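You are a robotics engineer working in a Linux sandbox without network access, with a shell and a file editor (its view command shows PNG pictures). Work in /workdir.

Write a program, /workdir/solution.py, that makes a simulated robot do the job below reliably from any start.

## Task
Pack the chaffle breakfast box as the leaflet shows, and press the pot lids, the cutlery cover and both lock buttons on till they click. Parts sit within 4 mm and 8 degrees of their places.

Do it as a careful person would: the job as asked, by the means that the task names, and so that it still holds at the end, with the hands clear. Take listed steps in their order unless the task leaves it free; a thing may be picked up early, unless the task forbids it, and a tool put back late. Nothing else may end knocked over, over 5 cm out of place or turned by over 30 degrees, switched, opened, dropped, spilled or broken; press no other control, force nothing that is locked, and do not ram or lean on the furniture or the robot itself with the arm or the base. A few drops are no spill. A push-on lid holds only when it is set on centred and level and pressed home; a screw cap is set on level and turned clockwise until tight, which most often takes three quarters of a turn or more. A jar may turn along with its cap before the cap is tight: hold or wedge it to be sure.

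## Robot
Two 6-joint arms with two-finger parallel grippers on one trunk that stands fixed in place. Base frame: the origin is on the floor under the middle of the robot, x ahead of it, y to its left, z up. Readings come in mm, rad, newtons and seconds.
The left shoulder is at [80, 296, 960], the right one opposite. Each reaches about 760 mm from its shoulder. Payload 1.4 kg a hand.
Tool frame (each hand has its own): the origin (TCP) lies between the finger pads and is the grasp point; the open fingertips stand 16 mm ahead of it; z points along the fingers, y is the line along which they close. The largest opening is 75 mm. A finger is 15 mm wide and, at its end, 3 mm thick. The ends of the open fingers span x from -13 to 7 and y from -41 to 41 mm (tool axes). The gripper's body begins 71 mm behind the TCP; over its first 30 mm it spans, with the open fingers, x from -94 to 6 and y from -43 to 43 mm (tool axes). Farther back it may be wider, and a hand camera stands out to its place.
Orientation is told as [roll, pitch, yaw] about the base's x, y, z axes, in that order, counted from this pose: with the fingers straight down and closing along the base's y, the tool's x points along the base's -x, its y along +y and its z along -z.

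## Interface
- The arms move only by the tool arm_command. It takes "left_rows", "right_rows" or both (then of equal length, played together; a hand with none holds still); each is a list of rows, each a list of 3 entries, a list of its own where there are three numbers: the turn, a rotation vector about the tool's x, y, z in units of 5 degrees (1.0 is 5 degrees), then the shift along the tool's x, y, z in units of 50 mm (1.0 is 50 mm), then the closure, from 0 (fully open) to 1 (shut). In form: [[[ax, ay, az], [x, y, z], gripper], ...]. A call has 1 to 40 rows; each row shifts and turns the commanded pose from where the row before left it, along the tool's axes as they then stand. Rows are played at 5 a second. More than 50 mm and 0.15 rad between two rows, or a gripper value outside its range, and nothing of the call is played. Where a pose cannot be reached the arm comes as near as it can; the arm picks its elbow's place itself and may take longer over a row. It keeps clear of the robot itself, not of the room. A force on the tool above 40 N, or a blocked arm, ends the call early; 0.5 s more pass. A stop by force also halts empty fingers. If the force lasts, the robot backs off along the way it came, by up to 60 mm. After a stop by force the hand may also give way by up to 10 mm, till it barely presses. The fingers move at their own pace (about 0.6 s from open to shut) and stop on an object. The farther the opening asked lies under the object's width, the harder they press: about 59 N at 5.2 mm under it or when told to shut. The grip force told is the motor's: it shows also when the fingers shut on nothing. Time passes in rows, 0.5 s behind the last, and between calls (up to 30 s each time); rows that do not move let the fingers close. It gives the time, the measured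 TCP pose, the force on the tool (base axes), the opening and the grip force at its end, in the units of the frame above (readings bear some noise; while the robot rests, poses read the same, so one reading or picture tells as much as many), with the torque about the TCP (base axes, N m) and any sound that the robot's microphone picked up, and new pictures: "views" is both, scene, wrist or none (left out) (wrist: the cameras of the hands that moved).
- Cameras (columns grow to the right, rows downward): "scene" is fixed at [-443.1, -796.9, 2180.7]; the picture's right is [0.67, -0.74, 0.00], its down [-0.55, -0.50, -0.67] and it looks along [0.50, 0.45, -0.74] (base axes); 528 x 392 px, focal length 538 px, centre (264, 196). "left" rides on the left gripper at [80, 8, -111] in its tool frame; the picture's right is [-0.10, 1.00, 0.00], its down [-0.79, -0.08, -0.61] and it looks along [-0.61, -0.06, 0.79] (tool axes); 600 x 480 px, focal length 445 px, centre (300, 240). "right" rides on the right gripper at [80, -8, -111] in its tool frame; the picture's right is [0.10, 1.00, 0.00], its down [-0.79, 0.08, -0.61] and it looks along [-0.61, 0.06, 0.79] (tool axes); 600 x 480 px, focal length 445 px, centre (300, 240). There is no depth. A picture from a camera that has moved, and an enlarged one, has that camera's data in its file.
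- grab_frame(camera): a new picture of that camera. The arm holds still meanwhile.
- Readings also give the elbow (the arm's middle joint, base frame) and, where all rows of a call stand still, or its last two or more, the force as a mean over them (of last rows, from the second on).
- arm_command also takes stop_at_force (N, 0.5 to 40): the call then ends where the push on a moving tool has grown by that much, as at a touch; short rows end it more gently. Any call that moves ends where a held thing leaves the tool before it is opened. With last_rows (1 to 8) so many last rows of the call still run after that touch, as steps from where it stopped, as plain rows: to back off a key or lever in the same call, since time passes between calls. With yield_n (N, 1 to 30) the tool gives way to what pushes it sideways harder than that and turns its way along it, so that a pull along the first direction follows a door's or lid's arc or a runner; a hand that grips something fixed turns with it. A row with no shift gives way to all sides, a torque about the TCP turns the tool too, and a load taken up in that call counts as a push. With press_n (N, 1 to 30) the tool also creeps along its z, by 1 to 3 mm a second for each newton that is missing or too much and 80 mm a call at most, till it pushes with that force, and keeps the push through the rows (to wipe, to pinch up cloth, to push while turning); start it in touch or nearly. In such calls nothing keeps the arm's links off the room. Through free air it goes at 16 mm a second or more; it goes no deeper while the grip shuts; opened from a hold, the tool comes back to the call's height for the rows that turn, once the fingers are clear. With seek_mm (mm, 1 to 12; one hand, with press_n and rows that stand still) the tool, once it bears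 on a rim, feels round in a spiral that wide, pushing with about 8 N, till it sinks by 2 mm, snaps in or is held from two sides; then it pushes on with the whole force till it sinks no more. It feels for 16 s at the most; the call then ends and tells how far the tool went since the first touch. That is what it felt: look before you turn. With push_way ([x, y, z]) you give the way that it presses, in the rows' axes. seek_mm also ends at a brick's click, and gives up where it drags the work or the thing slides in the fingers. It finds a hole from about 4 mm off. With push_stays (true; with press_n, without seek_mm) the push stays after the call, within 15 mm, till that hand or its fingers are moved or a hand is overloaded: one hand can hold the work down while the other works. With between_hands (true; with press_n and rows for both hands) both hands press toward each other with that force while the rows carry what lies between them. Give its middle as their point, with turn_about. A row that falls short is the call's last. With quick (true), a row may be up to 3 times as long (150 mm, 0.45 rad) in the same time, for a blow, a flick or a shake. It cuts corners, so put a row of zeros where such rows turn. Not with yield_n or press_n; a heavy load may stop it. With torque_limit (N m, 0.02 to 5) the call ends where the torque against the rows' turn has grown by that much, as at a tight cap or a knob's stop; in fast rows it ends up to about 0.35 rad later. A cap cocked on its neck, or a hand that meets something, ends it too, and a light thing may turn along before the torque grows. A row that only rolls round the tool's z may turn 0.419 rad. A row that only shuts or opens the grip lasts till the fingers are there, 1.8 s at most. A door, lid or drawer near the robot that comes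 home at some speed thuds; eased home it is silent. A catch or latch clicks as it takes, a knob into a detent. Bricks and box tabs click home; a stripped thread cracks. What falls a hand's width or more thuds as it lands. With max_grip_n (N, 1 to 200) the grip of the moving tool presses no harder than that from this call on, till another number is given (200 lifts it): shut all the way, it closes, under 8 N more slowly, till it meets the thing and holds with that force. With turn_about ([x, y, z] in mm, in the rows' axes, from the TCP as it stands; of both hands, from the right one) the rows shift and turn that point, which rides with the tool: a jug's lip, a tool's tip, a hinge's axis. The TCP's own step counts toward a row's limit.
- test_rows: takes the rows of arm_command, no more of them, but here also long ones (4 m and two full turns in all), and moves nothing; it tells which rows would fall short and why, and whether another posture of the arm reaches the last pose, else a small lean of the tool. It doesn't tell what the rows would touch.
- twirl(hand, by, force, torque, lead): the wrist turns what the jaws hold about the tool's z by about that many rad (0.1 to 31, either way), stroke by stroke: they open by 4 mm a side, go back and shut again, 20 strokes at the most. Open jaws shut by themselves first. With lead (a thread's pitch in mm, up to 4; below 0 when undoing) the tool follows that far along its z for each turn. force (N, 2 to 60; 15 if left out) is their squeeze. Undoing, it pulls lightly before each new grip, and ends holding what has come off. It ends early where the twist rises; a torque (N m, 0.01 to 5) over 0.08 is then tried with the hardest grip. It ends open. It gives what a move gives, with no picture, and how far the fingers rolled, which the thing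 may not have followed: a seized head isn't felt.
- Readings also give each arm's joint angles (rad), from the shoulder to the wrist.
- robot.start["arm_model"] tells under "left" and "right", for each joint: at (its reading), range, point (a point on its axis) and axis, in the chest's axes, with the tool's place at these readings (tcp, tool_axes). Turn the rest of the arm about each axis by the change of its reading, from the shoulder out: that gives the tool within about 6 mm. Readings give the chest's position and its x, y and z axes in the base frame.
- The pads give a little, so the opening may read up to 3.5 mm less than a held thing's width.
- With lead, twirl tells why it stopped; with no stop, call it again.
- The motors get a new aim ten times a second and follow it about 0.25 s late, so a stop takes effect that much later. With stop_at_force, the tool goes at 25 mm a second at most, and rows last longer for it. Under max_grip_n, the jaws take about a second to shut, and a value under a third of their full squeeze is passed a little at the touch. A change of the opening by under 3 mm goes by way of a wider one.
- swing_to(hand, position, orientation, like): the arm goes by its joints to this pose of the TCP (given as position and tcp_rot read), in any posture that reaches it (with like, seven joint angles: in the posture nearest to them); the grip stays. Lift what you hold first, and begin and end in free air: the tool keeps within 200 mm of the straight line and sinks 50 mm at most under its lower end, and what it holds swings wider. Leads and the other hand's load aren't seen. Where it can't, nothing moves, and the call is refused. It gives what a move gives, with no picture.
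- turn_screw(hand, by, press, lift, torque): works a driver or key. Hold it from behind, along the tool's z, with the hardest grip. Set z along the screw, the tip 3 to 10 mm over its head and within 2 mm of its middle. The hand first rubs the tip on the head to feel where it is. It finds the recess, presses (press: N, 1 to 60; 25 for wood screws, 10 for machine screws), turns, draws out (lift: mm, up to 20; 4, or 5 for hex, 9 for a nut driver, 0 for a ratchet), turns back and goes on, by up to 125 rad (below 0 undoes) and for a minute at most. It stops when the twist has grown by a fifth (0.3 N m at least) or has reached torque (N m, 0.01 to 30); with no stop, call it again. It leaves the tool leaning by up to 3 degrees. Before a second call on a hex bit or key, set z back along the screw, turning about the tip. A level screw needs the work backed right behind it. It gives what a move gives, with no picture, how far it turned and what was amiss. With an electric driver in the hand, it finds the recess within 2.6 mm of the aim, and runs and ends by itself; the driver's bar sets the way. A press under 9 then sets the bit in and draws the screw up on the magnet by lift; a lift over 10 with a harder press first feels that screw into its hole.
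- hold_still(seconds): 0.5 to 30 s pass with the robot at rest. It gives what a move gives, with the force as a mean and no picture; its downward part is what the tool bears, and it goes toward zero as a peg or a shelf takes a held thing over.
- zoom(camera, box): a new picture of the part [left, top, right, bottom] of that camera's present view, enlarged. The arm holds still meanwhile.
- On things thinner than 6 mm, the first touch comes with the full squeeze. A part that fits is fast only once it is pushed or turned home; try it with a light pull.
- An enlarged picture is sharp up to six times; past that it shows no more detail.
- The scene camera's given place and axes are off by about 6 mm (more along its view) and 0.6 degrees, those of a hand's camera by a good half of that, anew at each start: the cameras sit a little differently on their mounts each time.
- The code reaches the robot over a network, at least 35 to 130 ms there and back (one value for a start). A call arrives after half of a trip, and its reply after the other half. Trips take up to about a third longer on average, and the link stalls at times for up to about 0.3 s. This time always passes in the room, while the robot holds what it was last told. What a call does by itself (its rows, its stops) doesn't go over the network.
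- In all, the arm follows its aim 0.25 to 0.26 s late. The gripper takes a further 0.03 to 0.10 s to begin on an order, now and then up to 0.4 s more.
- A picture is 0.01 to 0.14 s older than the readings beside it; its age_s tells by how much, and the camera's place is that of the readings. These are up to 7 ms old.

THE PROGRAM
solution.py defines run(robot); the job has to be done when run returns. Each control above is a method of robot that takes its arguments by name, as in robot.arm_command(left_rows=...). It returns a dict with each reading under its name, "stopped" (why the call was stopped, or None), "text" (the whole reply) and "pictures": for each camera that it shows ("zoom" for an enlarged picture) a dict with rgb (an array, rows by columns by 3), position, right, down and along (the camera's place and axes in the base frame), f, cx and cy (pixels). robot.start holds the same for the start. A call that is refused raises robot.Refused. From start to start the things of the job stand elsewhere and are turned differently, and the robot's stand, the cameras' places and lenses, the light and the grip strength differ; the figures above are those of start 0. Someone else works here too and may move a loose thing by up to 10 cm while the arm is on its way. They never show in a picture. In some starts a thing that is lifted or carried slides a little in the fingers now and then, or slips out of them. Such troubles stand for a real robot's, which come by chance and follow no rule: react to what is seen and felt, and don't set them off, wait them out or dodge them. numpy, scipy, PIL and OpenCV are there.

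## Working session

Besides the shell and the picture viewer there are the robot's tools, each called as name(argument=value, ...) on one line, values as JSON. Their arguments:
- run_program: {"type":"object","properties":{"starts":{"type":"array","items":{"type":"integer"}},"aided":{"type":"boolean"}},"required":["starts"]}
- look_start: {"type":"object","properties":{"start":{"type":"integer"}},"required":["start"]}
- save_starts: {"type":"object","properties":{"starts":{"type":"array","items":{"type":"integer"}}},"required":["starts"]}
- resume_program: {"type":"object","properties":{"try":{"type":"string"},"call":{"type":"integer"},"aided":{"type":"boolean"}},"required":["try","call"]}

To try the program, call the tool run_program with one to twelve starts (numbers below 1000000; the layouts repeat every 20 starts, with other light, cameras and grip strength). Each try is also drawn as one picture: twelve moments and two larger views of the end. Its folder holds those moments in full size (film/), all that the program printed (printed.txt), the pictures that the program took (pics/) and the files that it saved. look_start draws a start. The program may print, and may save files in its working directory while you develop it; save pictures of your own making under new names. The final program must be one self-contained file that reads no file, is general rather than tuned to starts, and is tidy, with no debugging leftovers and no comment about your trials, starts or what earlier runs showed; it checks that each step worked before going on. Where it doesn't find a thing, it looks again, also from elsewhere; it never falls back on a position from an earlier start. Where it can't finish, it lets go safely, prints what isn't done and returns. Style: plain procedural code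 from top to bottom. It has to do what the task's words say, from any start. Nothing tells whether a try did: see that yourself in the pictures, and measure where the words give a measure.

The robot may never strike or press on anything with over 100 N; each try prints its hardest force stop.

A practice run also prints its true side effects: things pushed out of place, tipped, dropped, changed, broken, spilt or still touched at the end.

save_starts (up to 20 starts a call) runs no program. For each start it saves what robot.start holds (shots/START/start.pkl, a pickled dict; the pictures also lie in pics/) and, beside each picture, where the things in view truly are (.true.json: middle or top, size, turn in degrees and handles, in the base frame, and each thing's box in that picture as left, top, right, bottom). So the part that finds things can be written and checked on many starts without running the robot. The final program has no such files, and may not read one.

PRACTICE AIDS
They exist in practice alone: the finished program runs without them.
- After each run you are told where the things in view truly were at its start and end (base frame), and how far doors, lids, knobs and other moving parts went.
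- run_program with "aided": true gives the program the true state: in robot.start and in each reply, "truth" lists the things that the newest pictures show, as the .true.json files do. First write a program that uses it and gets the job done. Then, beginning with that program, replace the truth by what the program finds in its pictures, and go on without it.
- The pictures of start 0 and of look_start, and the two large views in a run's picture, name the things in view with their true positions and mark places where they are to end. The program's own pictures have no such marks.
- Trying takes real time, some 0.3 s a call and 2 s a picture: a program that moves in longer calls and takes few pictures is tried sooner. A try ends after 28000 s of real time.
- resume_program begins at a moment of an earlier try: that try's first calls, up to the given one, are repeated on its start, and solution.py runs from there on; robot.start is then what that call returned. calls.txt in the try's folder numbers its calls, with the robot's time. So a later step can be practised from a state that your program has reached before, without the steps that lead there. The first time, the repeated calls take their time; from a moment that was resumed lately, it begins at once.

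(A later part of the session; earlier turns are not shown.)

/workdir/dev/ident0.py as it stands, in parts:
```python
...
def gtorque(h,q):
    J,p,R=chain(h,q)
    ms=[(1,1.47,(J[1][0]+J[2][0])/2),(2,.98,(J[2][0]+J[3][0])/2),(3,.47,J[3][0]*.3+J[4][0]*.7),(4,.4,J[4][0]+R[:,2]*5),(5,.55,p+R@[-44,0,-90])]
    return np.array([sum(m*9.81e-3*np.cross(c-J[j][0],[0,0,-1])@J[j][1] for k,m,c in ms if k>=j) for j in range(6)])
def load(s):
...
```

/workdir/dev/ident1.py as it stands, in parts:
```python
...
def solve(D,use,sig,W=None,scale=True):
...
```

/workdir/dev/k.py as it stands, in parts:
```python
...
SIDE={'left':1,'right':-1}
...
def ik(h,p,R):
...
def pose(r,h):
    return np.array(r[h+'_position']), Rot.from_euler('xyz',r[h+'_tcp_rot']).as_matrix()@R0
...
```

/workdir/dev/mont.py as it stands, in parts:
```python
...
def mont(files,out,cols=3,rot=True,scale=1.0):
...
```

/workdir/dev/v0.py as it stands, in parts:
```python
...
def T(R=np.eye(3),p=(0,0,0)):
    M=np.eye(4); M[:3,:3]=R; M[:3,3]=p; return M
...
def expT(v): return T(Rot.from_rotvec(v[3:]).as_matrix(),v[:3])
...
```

```bash
cd /workdir; cat dev/mont.py; python3 dev/mont.py runs/005_start3/pics 2 1.3 002 003 004 005
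```

```text
import sys,glob
from PIL import Image, ImageDraw
def mont(files,out,cols=3,rot=True,scale=1.0):
    ims=[Image.open(f).convert('RGB') if isinstance(f,str) else Image.fromarray(f) for f in files]
    if rot: ims=[i.rotate(180) if i.size!=(528,392) else i for i in ims]
    ims=[i.resize((int(i.width*scale),int(i.height*scale)),Image.LANCZOS) for i in ims]
    w=max(i.width for i in ims); h=max(i.height for i in ims)
    W=Image.new('RGB',(w*min(cols,len(ims)),h*((len(ims)+cols-1)//cols)))
    for k,i in enumerate(ims):
        W.paste(i,((k%cols)*w,(k//cols)*h))
        ImageDraw.Draw(W).text(((k%cols)*w+3,(k//cols)*h+3),files[k].split('/')[-1] if isinstance(files[k],str) else str(k),fill=(255,0,255))
    W.save(out)
if __name__=='__main__':
    d=sys.argv[1]; cols=int(sys.argv[2]); sc=float(sys.argv[3])
    fs=[]
    for n in sys.argv[4:]: fs+=sorted(glob.glob(f'{d}/{n}*.png')+glob.glob(f'{d}/{n}*.jpg'))
    mont(fs,'/tmp/m.png',cols,scale=sc)
```

View /tmp/m.png

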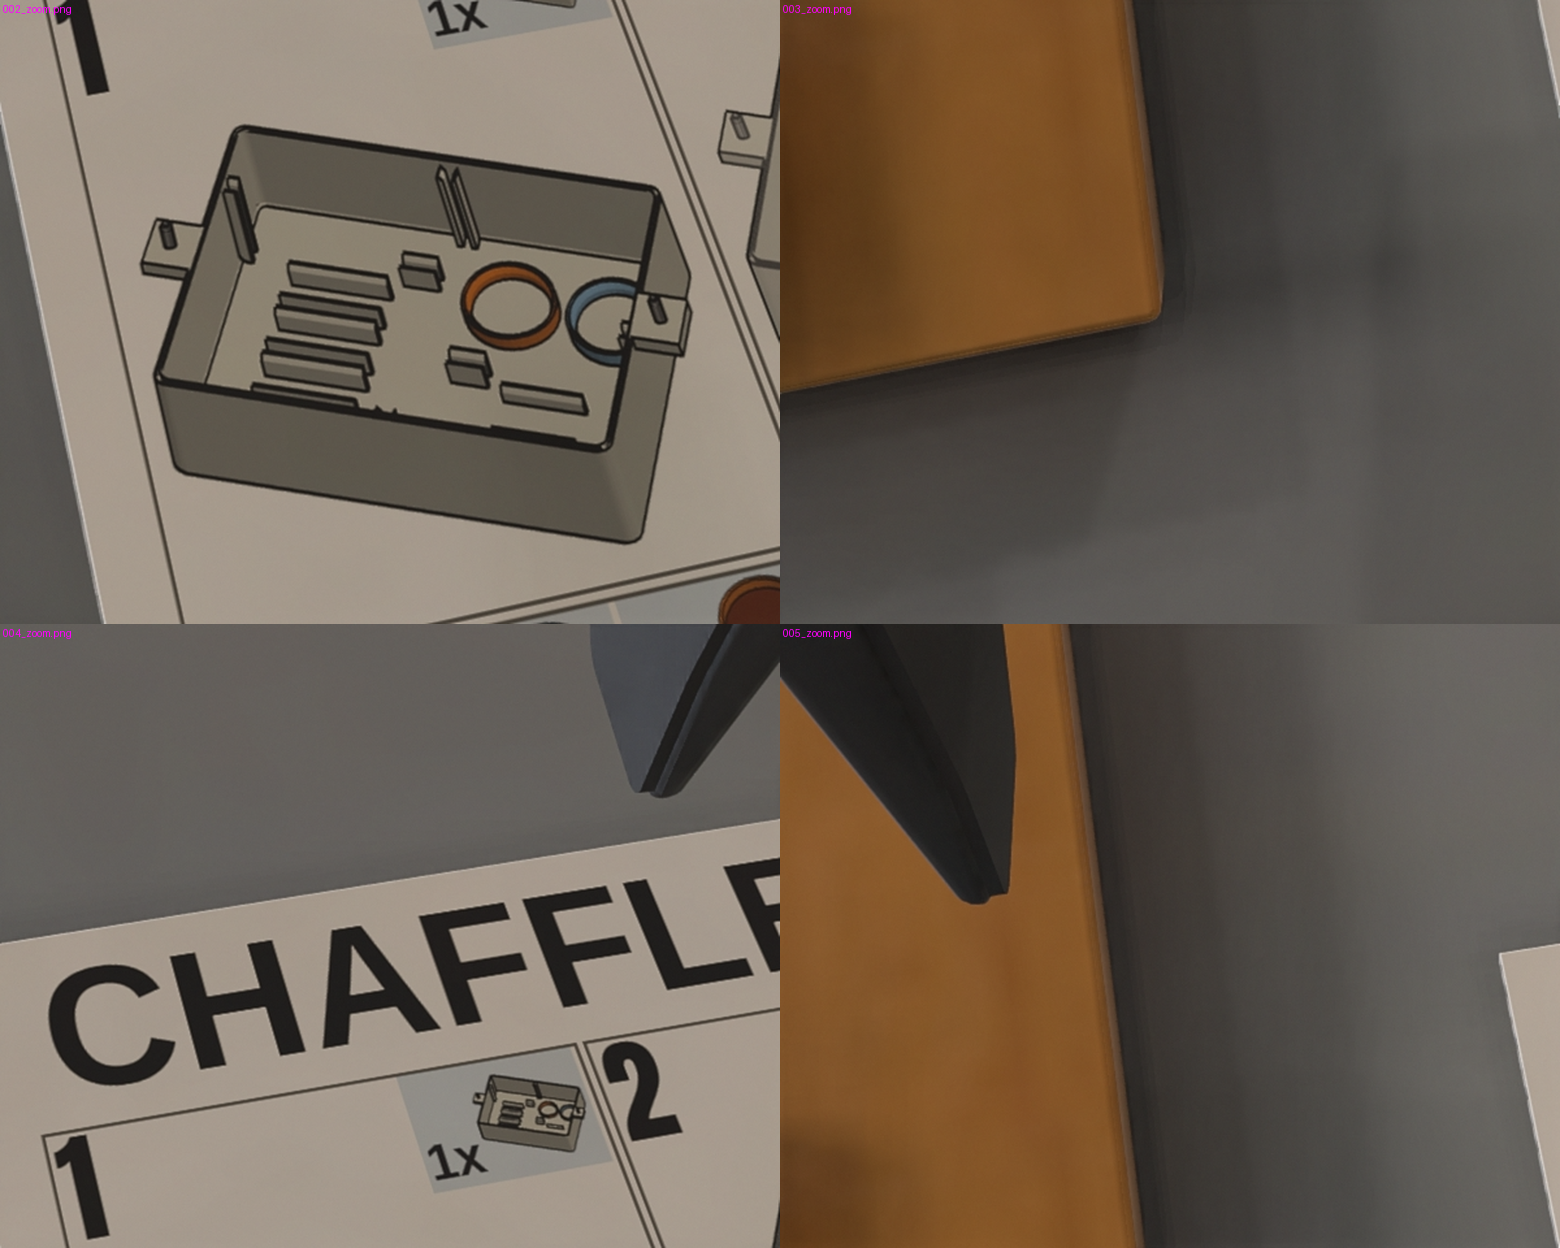

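```bash
cd /workdir; python3 dev/mont.py runs/005_start3/pics 3 1.0 008 009 010 011 012 013 014 015 016 017
```

```text
(no output)
```

View /tmp/m.png

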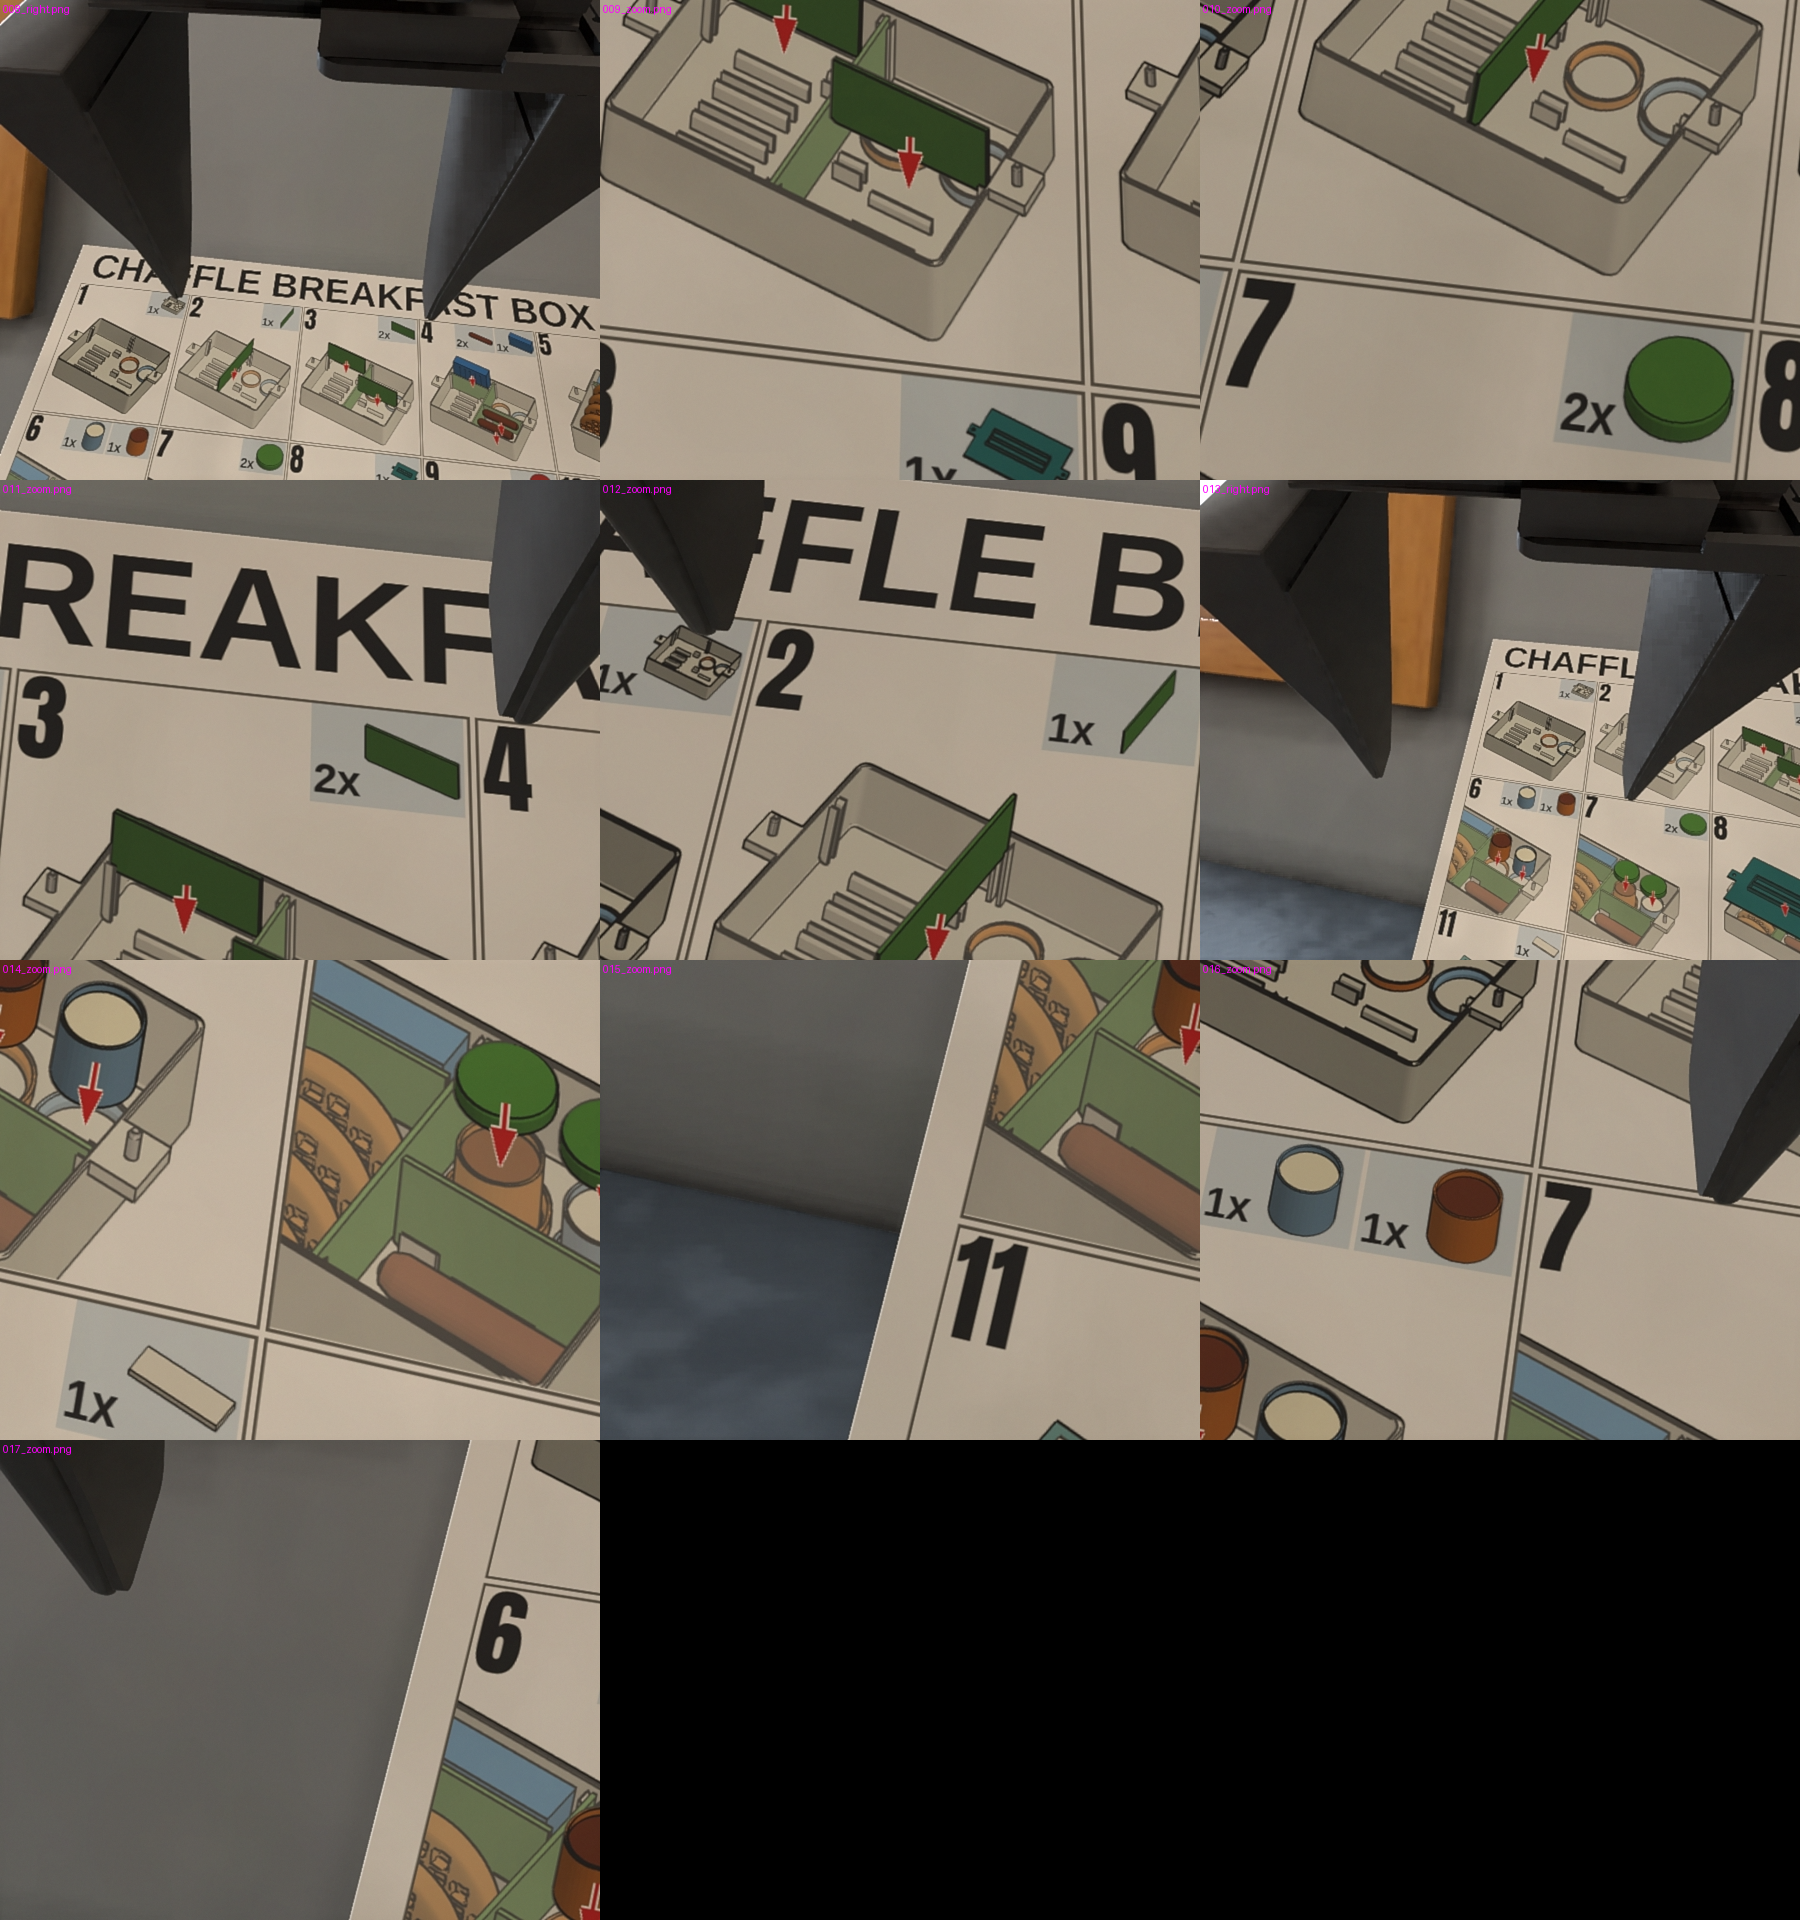

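```bash
cd /workdir; cat > dev/lay.py <<'E'
import json,glob,numpy as np
AB={'breakfast box':'BOX','long divider':'LD','short divider':'SD','ice pack':'ICE','chaffle half':'CH','sausage link':'SA','syrup pot':'SP','cream cheese pot':'CP','breakfast box lid':'LID','travel fork':'F','travel spoon':'S','pot lid':'PL','cutlery cover':'CC','lock button':'LB'}
def layout(s):
    out=[]
    for f in glob.glob(f'/workdir/shots/{s}/pics/*.true.json'):
        d=json.load(open(f)); d=d if isinstance(d,list) else d.get('things',d)
        for t in d:
            if not any(o['name']==t['name'] and o['centre']==t['centre'] for o in out): out.append(t)
    return sorted(out,key=lambda t:(list(AB).index(t['name']) if t['name'] in AB else 99,t['centre'][0]))
if __name__=='__main__':
  for s in range(20):
    print(s,' '.join(f"{AB.get(t['name'],t['name'])}({t['centre'][0]:.0f},{t['centre'][1]:.0f},{t['centre'][2]-740:.0f}"+(f",{t['yaw']:.0f}" if AB.get(t['name']) not in('SP','CP','PL','LB') else '')+(f",t{t['tilt']:.0f}" if t.get('tilt',0)>1 else '')+")" for t in layout(s)))
E
python3 dev/lay.py; cat shots/0/pics/000_scene.true.json | head -c 900
```

```text
0 BOX(571,8,38,-94) LD(729,254,35,-118) SD(673,285,35,-118) SD(701,269,35,-118) ICE(613,460,26,-78) CH(333,328,23,76) CH(434,163,28,118,t7) CH(551,385,23,-179) CH(555,273,6,-71,t90) SA(375,517,10,-45) SA(688,450,10,55) CP(437,53,19) LID(595,-306,8,-89) F(400,-338,4,-94) S(340,-366,4,-82) PL(345,89,5)
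1 BOX(579,3,38,-91) LD(660,260,35,-90) SD(596,260,35,-90) SD(628,260,35,-90) ICE(743,340,26,-177) CH(328,200,23,-65) CH(547,210,23,82) CH(758,228,23,85) SA(332,74,10,-87) SA(604,529,10,-179) SP(387,93,19) CP(340,-95,19) LID(591,-303,8,-90) F(384,-381,4,-89) S(339,-430,4,87) PL(443,-3,5)
2 BOX(563,-110,38,-90) LD(745,158,35,-79) SD(682,146,35,-79) SD(713,152,35,-79) ICE(675,291,26,119) CH(328,308,23,79) CH(332,146,23,100) CH(401,253,29,-141,t9) CH(753,307,23,61) SA(485,367,19,43) SA(506,239,10,178) SP(431,16,19) CP(387,-48,19) LID(598,-400,8,-90) F(370,-448,4,-118) S(383,-189,4,9)
3 BOX(556,-47,38,-89) LD(636,182,35,-103) SD(574,197,35,-103) SD(605,190,35,-103) ICE(790,367,26,100) CH(361,357,29,173,t7) CH(364,101,23,10) CH(403,443,23,-21) CH(499,343,23,91) SA(343,296,10,-7) SA(545,420,10,101) SP(362,-127,19) CP(370,42,19) LID(598,-350,8,-90) F(398,-430,4,-94) S(331,-376,4,-92)
4 BOX(558,10,38,-90) LD(660,260,35,-90) SD(596,260,35,-90) SD(628,260,35,-90) ICE(808,367,26,-125) CH(395,144,28,68,t6) CH(492,500,23,20) CH(524,374,23,72) CH(751,248,23,-61) SA(341,378,10,39) SA(628,472,10,172) SP(343,257,19) CP(325,-85,19) LID(598,-300,8,-90) F(399,-410,4,-170) S(348,-263,4,-80)
5 BOX(584,-93,38,-84) LD(708,158,35,-91) SD(644,159,35,-91) SD(676,158,35,-91) ICE(606,343,26,87) CH(317,174,23,-92) CH(422,209,9,-29,t97) CH(534,355,23,128) CH(579,121,23,120) SA(340,320,10,34) SA(690,373,10,-33) SP(400,-28,19) CP(401,-87,19) LID(595,-403,8,-89) F(394,-466,4,-83) S(333,-470,4,103)
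6 BOX(578,1,38,-85) LD(670,250,35,-84) SD(607,243,35,-84) SD(638,247,35,-84) ICE(601,481,26,-43) CH(357,311,23,7) CH(392,153,23,178) CH(523,460,23,105) CH(778,141,23,77) SA(529,351,10,-52) SP(423,74,19) CP(352,4,19) LID(598,-300,8,-90) F(313,-379,4,-85) S(379,-323,4,-99) PL(405,-183,5)
7 BOX(564,-3,38,-88) LD(631,238,35,-65) SD(573,211,35,-65) SD(602,225,35,-65) ICE(716,284,26,117) CH(333,170,23,-95) CH(346,308,23,-109) CH(466,391,32,110) CH(529,431,23,-82) SA(692,484,10,-10) SP(407,12,19) CP(462,-184,19) LID(598,-300,8,-90) F(389,-342,4,-90) S(326,-350,4,-93) PL(353,-212,5)
8 BOX(553,3,38,-87) LD(653,276,35,-84) SD(589,269,35,-84) SD(621,272,35,-84) ICE(775,154,26,62) CH(332,158,23,86) CH(465,251,30,-101) CH(485,393,32,136) CH(775,309,23,61) SA(349,470,10,88) SA(359,337,10,90) SP(414,-23,19) CP(335,-33,19) LID(598,-300,8,-90) F(322,-370,4,-86) S(386,-310,4,-84)
9 BOX(521,-342,38,-89) LD(659,-118,35,-113) SD(600,-93,35,-113) SD(630,-106,35,-113) ICE(564,21,26,-165) CH(289,-204,23,109) CH(445,144,23,156) CH(523,-132,23,106) CH(665,96,23,49) SA(359,81,19,80) SA(473,12,10,114,t144) SP(359,-381,19) CP(282,26,19) LID(544,-680,8,-92) F(349,-684,4,-88) S(303,-700,4,-90)
10 BOX(573,-96,38,-95) LD(636,196,35,-102) SD(573,210,35,-102) SD(605,203,35,-102) ICE(784,276,26,-152) CH(414,327,32,-13) CH(438,141,30,-99) CH(719,86,23,131) SA(324,290,10,24) SA(533,365,10,-53) SP(433,-158,19) CP(391,-28,19) LID(598,-400,8,-90) F(396,-478,4,-89) S(353,-450,4,-90) PL(365,-177,5)
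11 BOX(539,62,38,-95) LD(581,308,35,-90) SD(517,307,35,-90) SD(549,308,35,-90) ICE(679,436,26,-39) CH(273,133,23,72) CH(294,404,23,-56) CH(430,416,32,-78) CH(527,435,23,-120) SA(334,483,16,177,t9) SA(519,532,10,1) SP(282,247,19) CP(379,174,19) LID(549,-263,8,-90) F(362,-275,4,-90) S(400,-38,4,96)
12 BOX(557,116,38,-87) LD(662,366,35,-92) SD(598,368,35,-92) SD(630,367,35,-92) ICE(801,348,26,-72) CH(328,347,23,100) CH(356,458,23,-109) CH(427,187,23,82) CH(550,588,23,60) SA(430,463,19,-78) SA(522,473,10,-141) SP(361,220,19) CP(399,49,19) LID(597,-177,8,-91) F(391,-279,4,-90) S(348,-251,4,-85)
13 BOX(536,-92,38,-94) LD(735,120,35,-102) SD(673,134,35,-102) SD(704,127,35,-102) ICE(677,285,26,178) CH(383,389,28,-88,t6) CH(421,160,30,-98) CH(485,151,30,-98) CH(566,296,23,139) SA(287,225,10,-90) SA(451,283,16,150,t10) SP(298,-20,19) CP(400,-40,19) LID(548,-400,8,-90) F(343,-384,4,-94) S(287,-374,4,-83)
14 BOX(586,-23,38,-91) LD(713,189,35,-105) SD(651,206,35,-105) SD(682,198,35,-105) ICE(536,412,26,-108) CH(333,405,23,-97) CH(419,255,14,-150,t92) CH(433,113,28,100,t6) CH(744,307,23,12) SA(337,177,10,124) SA(397,435,14,119,t8) SP(441,-3,19) CP(378,65,19) LID(599,-342,8,-87) F(403,-400,4,-90) S(348,-441,4,-99)
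15 BOX(537,-53,38,-89) LD(581,204,35,-105) SD(551,213,35,-105) ICE(647,393,26,0) CH(282,148,23,-59) CH(532,362,23,-30) CH(654,61,23,-87) CH(725,204,23,148) SA(360,445,19,88) SA(423,368,19,-7) SP(313,-143,19) CP(406,-23,19) LID(548,-350,8,-90) F(339,-400,4,-92) S(282,-378,4,-97) PL(306,-241,5)
16 BOX(570,-109,38,-89) LD(682,179,35,-107) SD(621,198,35,-107) SD(651,189,35,-107) ICE(735,339,26,58) CH(341,348,23,33) CH(461,-10,23,-89) CH(541,174,23,98) CH(633,325,23,80) SA(379,273,15,23,t10) SA(540,297,10,-111,t72) SP(436,-113,19) CP(346,15,19) LID(598,-400,8,-90) F(398,-465,4,-89) S(342,-459,4,-101)
17 BOX(532,-162,38,89) LD(614,127,35,-88) SD(550,125,35,-88) SD(582,126,35,-88) ICE(514,249,26,-177) CH(497,118,23,104) CH(630,296,23,-129) CH(651,6,23,-169) CH(785,160,23,-132) SA(417,357,10,-127) SA(518,335,10,-117) SP(280,231,19) CP(390,-7,19) LID(548,-450,8,-90) F(344,-500,4,-81) S(275,-473,4,83)
18 BOX(541,-83,38,-91) LD(620,165,35,-86) SD(557,161,35,-86) SD(589,163,35,-86) ICE(673,367,26,126) CH(298,282,23,104) CH(459,128,29,-134,t9) CH(632,283,23,6) CH(752,120,23,172) SA(387,379,17,-39,t12) SA(526,353,10,-117) SP(353,-294,19) CP(329,-149,19) LID(548,-400,8,-90) F(345,-483,4,-88) S(295,-501,4,-91)
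19 BOX(552,-79,38,-96) LD(755,113,35,-77) SD(693,99,35,-77) SD(724,106,35,-77) ICE(704,275,26,-130) CH(356,198,29,42,t9) CH(438,410,23,-7) CH(552,195,23,108) CH(789,364,23,115) SA(364,335,16,-44,t13) SA(440,234,19,86) SP(375,-122,19) CP(378,-15,19) LID(590,-386,8,-89) F(393,-435,4,-90) S(348,-453,4,-95)
{"time_s": 0.0, "things": [{"name": "breakfast box", "centre": [571.0, 8.0, 778.0], "size": [268.0, 166.0, 77.0], "yaw": -94.0, "tilt": 0, "foot_top_z": [740.0, 817.0], "box": [247, 161, 324, 210]}, {"name": "long divider", "centre": [729.0, 254.0, 775.0], "size": [157.0, 3.0, 54.0], "yaw": -118.0, "tilt": 0, "foot_top_z": [748.0, 802.0], "box": [256, 122, 270, 157]}, {"name": "short divider", "centre": [701.0, 269.0, 775.0], "size": [103.0, 3.0, 54.0], "yaw": -118.0, "tilt": 0, "foot_top_z": [748.0, 802.0], "box": [250, 128, 260, 155]}, {"name": "short divider", "centre": [673.0, 285.0, 775.0], "size": [103.0, 3.0, 54.0], "yaw": -118.0, "tilt": 0, "foot_top_z": [748.0, 802.0], "box": [242, 130, 252, 157]}, {"name": "ice pack", "centre": [613.0, 460.0, 766.0], "size": [92.0, 24.0, 53.0], "yaw": -78.0, "tilt": 0, "foot_top_z": [740.0, 793.0], "box": [198, 123, 216, 142]}, {"name": "chaffl
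```

```bash
cd /workdir; python3 - <<'E'
import sys; sys.path.insert(0,'dev')
from mont import mont
mont([f'shots/{s}/pics/000_left.png' for s in (0,2,5,7,10,13,14,16,19)],'/tmp/m.png',3)
E
```

```text
(no output)
```

View /tmp/m.png

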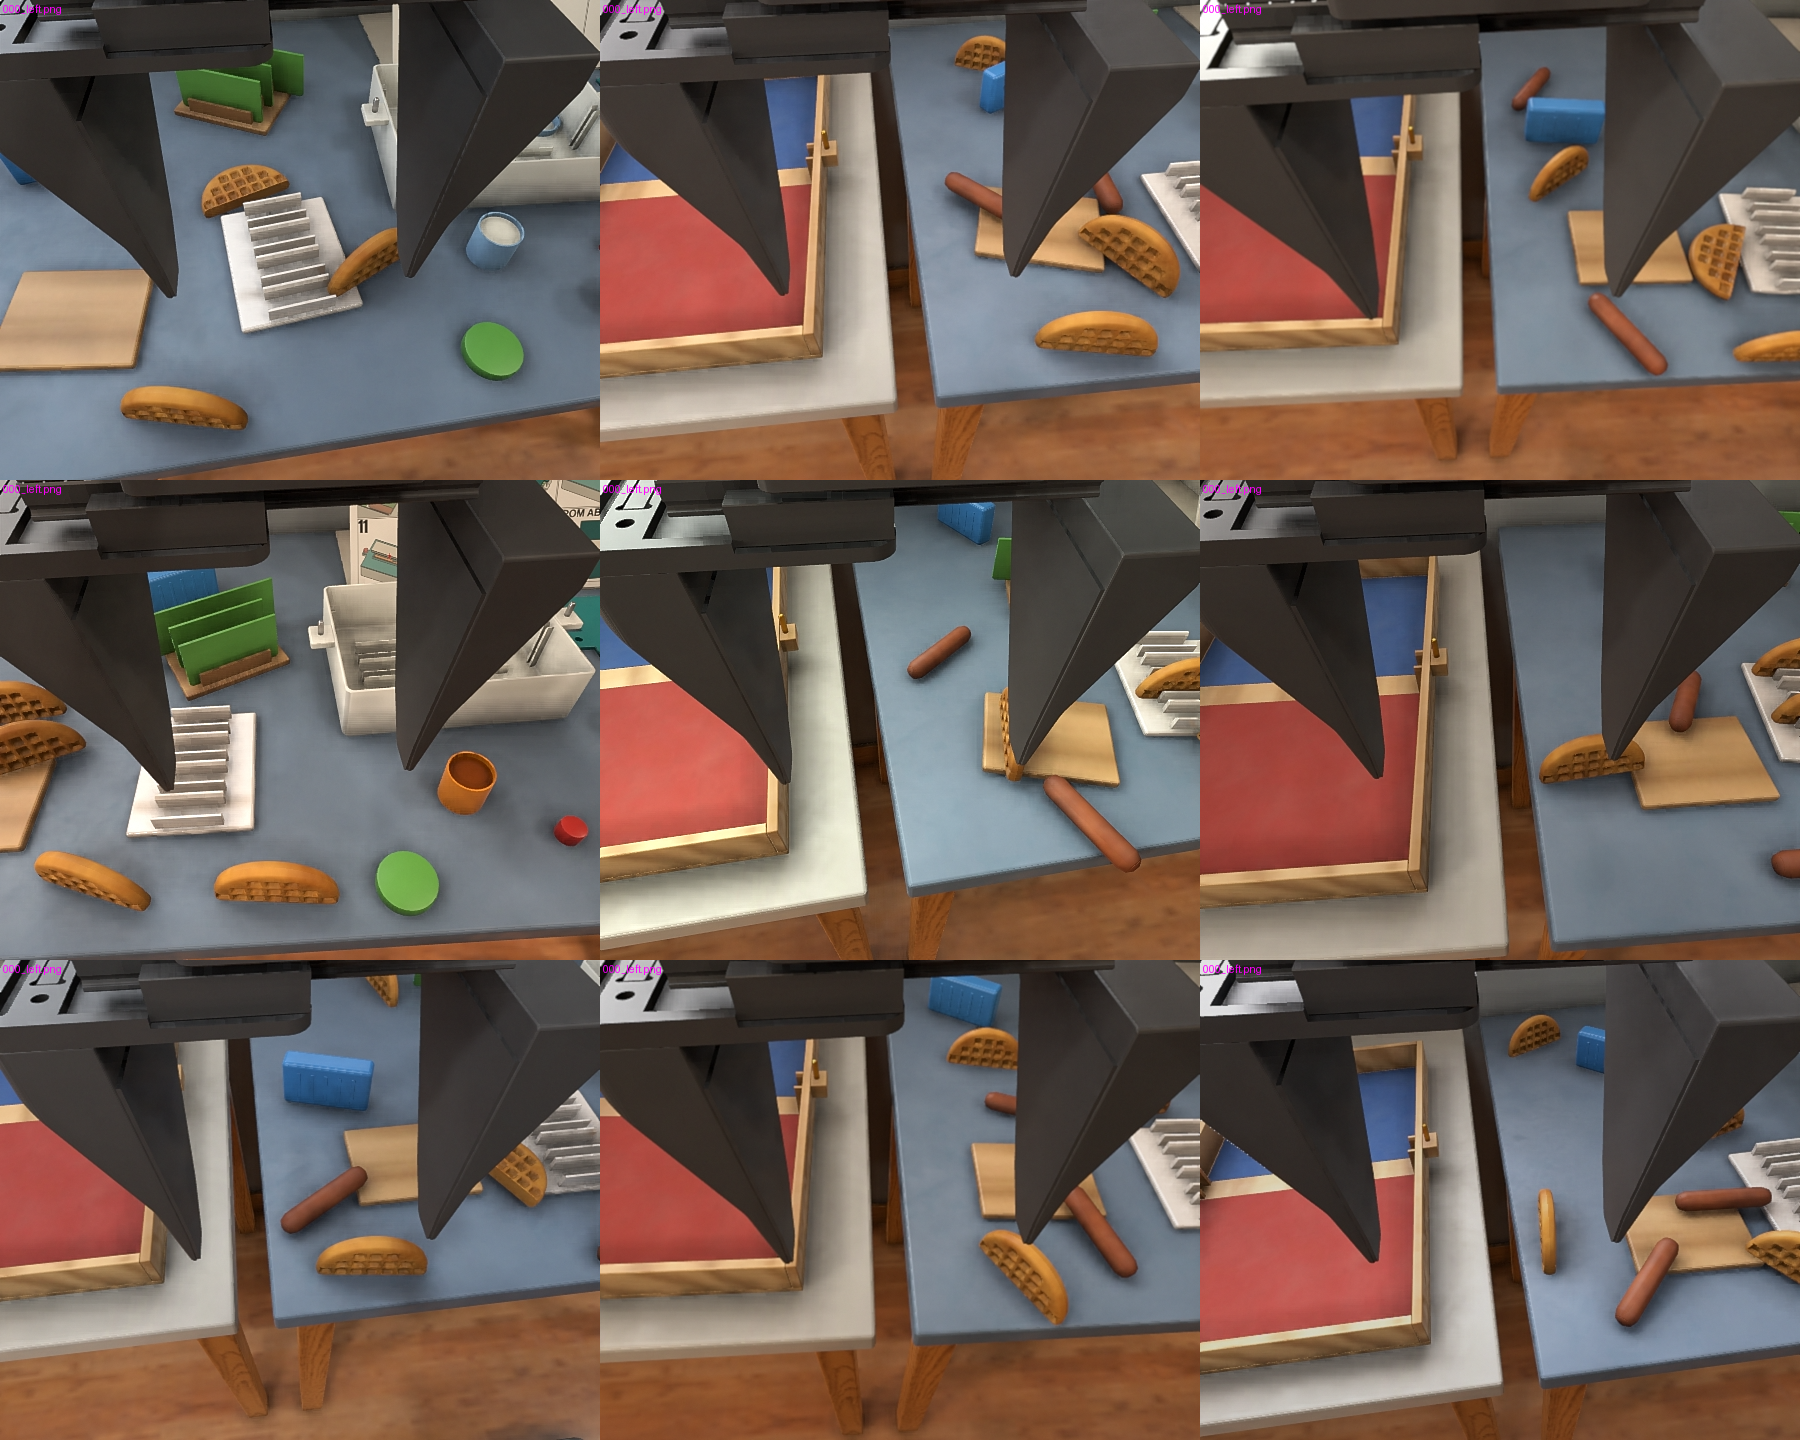

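```bash
cd /workdir
cd dev; cat > lag.py <<'E'
from ident0 import *
for s in (1,3,4,7,8):
    log=pickle.load(open(f'/workdir/runs/007_start{s}/log.pkl','rb'))
    for hh in SIDE:
        last=None; A=[]
        for h,p,R,r in log:
            if p is None or h!=hh: continue
            q=ik(h,*pose(r,h))
            if last is not None: A.append((np.degrees(ik(h,p,R)-q),q-last,gtorque(h,q),np.array(r[h+'_wrist_force'])))
            last=q
        lag,dq,tau=[np.array([a[i] for a in A]) for i in range(3)]
        out=''
        for j in range(6):
            m=abs(dq[:,j])>.02; sg=np.sign(dq[m,j]); X=np.c_[np.ones(m.sum()),sg,tau[m,j],sg*abs(tau[m,j])]
            c=np.linalg.solve(X.T@X+1e-3*np.eye(4),X.T@lag[m,j]); e=lag[m,j]-X@c
            c2=np.linalg.lstsq(X[:,:2],lag[m,j],rcond=None)[0]; e2=lag[m,j]-X[:,:2]@c2
            out+=f' | {c2[0]:.2f} {c2[1]:.2f} ({e2.std():.3f}) '+(f'{c[2]:.3f} {c[3]:.3f} ({e.std():.3f})' if j in(1,2,3) else '')
        print(s,hh[0],out)
print(tau.mean(0),tau.std(0))
print(log[5][3]['text'])
E
OMP_NUM_THREADS=1 python3 lag.py; python3 -c "import mujoco" ; pip list 2>/dev/null | head -40
```

```text
1 l  | 0.06 0.04 (0.130)  | -0.29 0.26 (0.499) -0.263 -0.246 (0.429) | 0.46 0.04 (0.855) 0.038 -0.604 (0.850) | -0.27 0.28 (0.483) 1.003 -0.494 (0.466) | 0.06 0.19 (0.151)  | 0.03 0.14 (0.180) 
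1 r  | 0.01 0.14 (0.121)  | -0.35 0.35 (0.464) -0.020 0.051 (0.445) | 0.32 0.24 (0.662) -0.449 -0.047 (0.654) | -0.29 0.24 (0.480) 0.386 -0.055 (0.477) | 0.09 0.25 (0.117)  | -0.01 0.21 (0.193) 
3 l  | 0.04 0.09 (0.107)  | 0.10 0.23 (0.297) 0.017 0.020 (0.289) | -0.47 0.14 (0.593) -0.664 0.113 (0.576) | 0.27 0.20 (0.472) -0.616 1.074 (0.413) | -0.03 0.23 (0.144)  | 0.10 0.24 (0.178) 
3 r  | 0.02 0.15 (0.101)  | -0.29 0.37 (0.337) -0.072 0.040 (0.289) | 0.27 0.21 (0.636) -1.725 0.482 (0.588) | -0.02 0.43 (0.678) 0.222 -0.919 (0.668) | 0.00 0.24 (0.145)  | -0.00 0.23 (0.110) 
4 l  | 0.08 0.16 (0.119)  | -0.17 0.31 (0.252) 0.009 0.022 (0.249) | 0.25 0.11 (0.530) -0.662 0.756 (0.492) | -0.20 0.04 (0.397) -0.141 -0.169 (0.393) | 0.08 0.22 (0.144)  | 0.02 0.17 (0.222) 
4 r  | -0.04 0.12 (0.100)  | 0.03 0.39 (0.241) -0.092 -0.046 (0.224) | -0.05 0.36 (0.466) -0.897 0.325 (0.448) | 0.10 0.34 (0.322) 0.633 1.105 (0.301) | -0.01 0.17 (0.129)  | 0.07 0.27 (0.138) 
7 l  | 0.08 0.11 (0.149)  | 0.08 0.29 (0.397) -0.077 -0.245 (0.344) | -0.24 0.18 (0.816) 1.818 -0.987 (0.769) | -0.02 0.24 (0.594) -0.949 -0.351 (0.579) | 0.01 0.18 (0.134)  | 0.02 0.19 (0.154) 
7 r  | 0.03 0.14 (0.197)  | -0.22 0.34 (0.302) -0.038 -0.004 (0.296) | 0.22 0.37 (0.615) -0.316 0.282 (0.610) | -0.10 0.08 (0.467) 0.118 0.474 (0.461) | 0.00 0.20 (0.142)  | 0.12 0.18 (0.269) 
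8 l  | -0.04 0.14 (0.084)  | 0.03 0.42 (0.229) -0.041 0.033 (0.214) | -0.21 0.22 (0.396) 0.082 0.673 (0.382) | 0.06 0.18 (0.307) -0.122 0.429 (0.302) | -0.04 0.29 (0.150)  | -0.12 0.23 (0.115) 
8 r  | -0.03 0.07 (0.097)  | -0.02 0.30 (0.265) -0.011 -0.013 (0.264) | -0.16 0.18 (0.512) 1.426 -1.230 (0.471) | 0.09 0.15 (0.277) 0.157 -0.390 (0.270) | -0.00 0.21 (0.113)  | -0.02 0.19 (0.142) 
[ 0.    9.66  5.    0.38 -0.03  0.  ] [0.   2.15 0.23 0.23 0.12 0.  ]
t: 16.3
left_position: [477.8, 104.2, 937.7]
left_tcp_rot: [-0.41, -0.4, -0.19]
left_wrist_force: [-2.4, 0.6, -0.2]
left_mean force: [-4.02, 0.92, -1.17]
left_ft_torque: [0.02, -0.02, 0.02]
left_opening: 74.9
left_grasp_force: 0.1
left_joint angles: [0.298, 0.51, 0.0, 1.414, 0.778, 1.204, 0.108]
left_elbow: [204.5, 257.8, 1189.8]
right_position: [300.0, -450.4, 978.5]
right_tcp_rot: [-0.005, 0.004, -0.527]
right_wrist_force: [0.5, -0.7, 0.9]
right_mean force: [0.56, -0.32, -0.17]
right_ft_torque: [-0.05, 0.01, -0.04]
right_opening: 75.0
right_grasp_force: 0.1
right_joint angles: [-0.553, 0.211, 0.0, 1.597, 1.335, 1.576, -0.024]
right_elbow: [126.6, -340.6, 1219.6]
left joints allow a turn about the tool's z of: [2.094, -1.92]
chest position: [0.1, 0.0, 960.2]
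chest axes: [[1.0, 0.0, 0.0], [0.0, 1.0, 0.0], [0.0, 0.0, 1.0]]
```

```bash
cd /workdir/dev; cat > lag.py <<'E'
from ident0 import *
for s in (1,3,7):
    log=pickle.load(open(f'/workdir/runs/007_start{s}/log.pkl','rb'))
    for hh in SIDE:
        last=None; A=[]
        for h,p,R,r in log:
            if p is None or h!=hh: continue
            q=ik(h,*pose(r,h))
            if last is not None: A.append((T(R,p),q,q-last,gtorque(h,q)))
            last=q
        A=A[:25]
        def lags(x):
            out=[]
            for M,q,dq,tau in A:
                M=T(p=[300,300*SIDE[hh],960])@expT(x[:6]*[1,1,1,.01,.01,.01])@T(p=[-300,-300*SIDE[hh],-960])@M
                out.append(np.degrees(ik(hh,M[:3,3],M[:3,:3])-q))
            return np.array(out)
        dq=np.array([a[2] for a in A])
        def res(x): return ((lags(x)-x[6:12]*np.sign(dq)-x[12:18])*(abs(dq)>.03)).ravel()
        r=least_squares(lambda x:np.r_[res(x),x*.01],np.zeros(18),loss='soft_l1',f_scale=.1)
        print(s,hh,r.x[:6],r.x[6:12],r.x[12:],res(r.x).reshape(-1,6).std(0))
print(np.c_[lags(r.x),np.degrees(dq)])
E
OMP_NUM_THREADS=1 python3 lag.py
```

```text
1 left [-0.48 -0.52  0.48 -0.29 -0.28  1.13] [0.04 0.43 0.46 0.3  0.21 0.11] [-0.23 -0.19 -0.26  0.01  0.13  0.35] [0.13 0.41 0.63 0.4  0.16 0.19]
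1 right [-0.5  -0.08  1.88 -0.05  0.2   0.18] [0.14 0.42 0.25 0.21 0.25 0.24] [ 0.1  -0.4   0.1   0.15  0.06  0.  ] [0.1  0.37 0.63 0.48 0.12 0.16]
3 left [-1.97 -0.08  0.52 -0.24  0.17  0.21] [0.11 0.22 0.1  0.15 0.21 0.23] [ 0.06 -0.35  0.1   0.24 -0.13  0.27] [0.08 0.29 0.57 0.4  0.15 0.15]
3 right [ 0.14  0.16  1.03  0.01  0.25 -0.34] [0.14 0.45 0.24 0.32 0.23 0.22] [-0.09  0.05 -0.3   0.31 -0.02  0.1 ] [0.08 0.29 0.58 0.73 0.14 0.11]
7 left [-0.06 -0.01 -1.86 -0.09 -0.24  0.01] [0.11 0.33 0.16 0.16 0.21 0.18] [ 0.07 -0.21  0.59 -0.66  0.03  0.04] [0.14 0.36 0.73 0.54 0.13 0.16]
7 right [ 0.09 -0.17  1.85  0.33 -0.27  0.37] [0.14 0.3  0.31 0.09 0.23 0.16] [ 0.1  -0.55  0.1   0.16 -0.12 -0.01] [0.19 0.32 0.61 0.46 0.11 0.26]
[[  -0.13   -0.36   -0.19    0.29    0.14   -0.5    65.78   43.47  -49.28   -7.14    4.52  -10.14]
 [  -0.21   -0.25   -0.56    0.61   -0.42   -0.2    -4.76    0.39   -4.91   -2.33   -2.42   26.9 ]
 [   0.07   -0.99    0.32    0.05   -0.41   -0.17    1.2   -28.95   48.    -23.72   -1.     34.49]
 [   0.2    -0.16   -0.31    0.16    0.08   -0.15    7.45   10.54   -7.03   -5.05   15.73  -74.27]
 [   0.22   -0.68   -0.26    0.68    0.05    0.35    1.34  -13.9     8.08    6.23   -1.19   85.66]
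 [  -0.18   -0.03   -0.58    0.69   -0.32   -0.48   -1.02    9.74  -26.88   25.37   -7.37  -48.34]
 [  -0.41   -0.24    0.03    0.65   -0.45   -0.6   -13.82   21.95  -22.67    0.76  -19.17  -37.52]
 [  -0.12   -1.21    0.77   -0.2     0.09   -0.27   17.84  -23.71   37.97  -20.03   29.57    5.99]
 [  -0.11   -0.26   -0.24    0.43   -0.38    0.13   -6.08   12.34  -27.93   23.92  -12.28   40.55]
 [  -0.01    0.76   -2.29    1.44   -0.43    0.01   -6.83   10.88   -8.65   -4.59  -11.9    28.5 ]
 [   0.49   -0.65   -0.02    0.18    0.35    0.08   10.46  -38.39   56.02  -22.93   19.75  -17.11]
 [   0.2    -0.31    0.42    0.15   -0.14    0.02  -12.46   40.92  -60.45   24.82  -17.14 -116.15]
 [   0.02   -0.83   -0.01    0.23   -0.17    0.47   -5.19  -10.7     5.5     9.26   -5.78  118.63]
 [   0.25   -0.89    0.46   -0.29    0.06   -0.46    5.66  -20.56   57.23  -52.43    2.42 -102.24]
 [   0.23   -0.28    0.18    0.21   -0.05    0.38   12.59   20.8   -54.44   46.63   16.98  132.79]
 [  -0.17   -0.46   -0.35    0.27   -0.33   -0.15  -16.47   -9.59   15.92   -5.1   -16.17 -152.47]
 [   0.18   -0.16   -0.14    0.31   -0.08    0.22    7.67   10.06  -22.51   12.62    9.68   84.13]
 [   0.1    -1.2     0.75    0.06   -0.31    0.03   -6.77  -19.73   42.86  -34.76  -10.24   -6.24]
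 [   0.7    -0.66    0.74   -0.39    0.35    0.8     6.32   12.15  -36.85   33.15    7.82    7.22]
 [  -0.14   -0.62    1.02   -0.6    -0.38    0.     -5.5     3.41   18.42  -27.22  -11.51  -39.2 ]
 [   0.21   -0.84    0.32   -0.34    0.16    0.14    3.27  -14.79   24.99  -17.39   10.16   69.11]
 [   0.02    0.13   -0.35    0.51   -0.4    -0.22  -10.07   21.27  -47.09   42.05  -15.21  -91.68]
 [   0.25   -0.7     1.17   -0.7     0.1     0.12    7.76    5.25    2.96   -5.96   16.07  116.07]
 [   0.41   -1.31    0.6    -0.34   -0.02   -0.14    5.73   -4.89    0.14    3.56    0.27  -35.65]
 [   0.15   -0.52    1.09   -0.36   -0.63   -0.15  -64.36  -37.77   48.77    1.82   -1.43  -19.04]]
```

```bash
cd /workdir; python3 - <<'E'
import sys; sys.path.insert(0,'dev')
from mont import mont
mont([f'shots/{s}/pics/000_right.png' for s in (0,1,3,4,9,11)],'/tmp/m.png',3)
E
```

```text
(no output)
```

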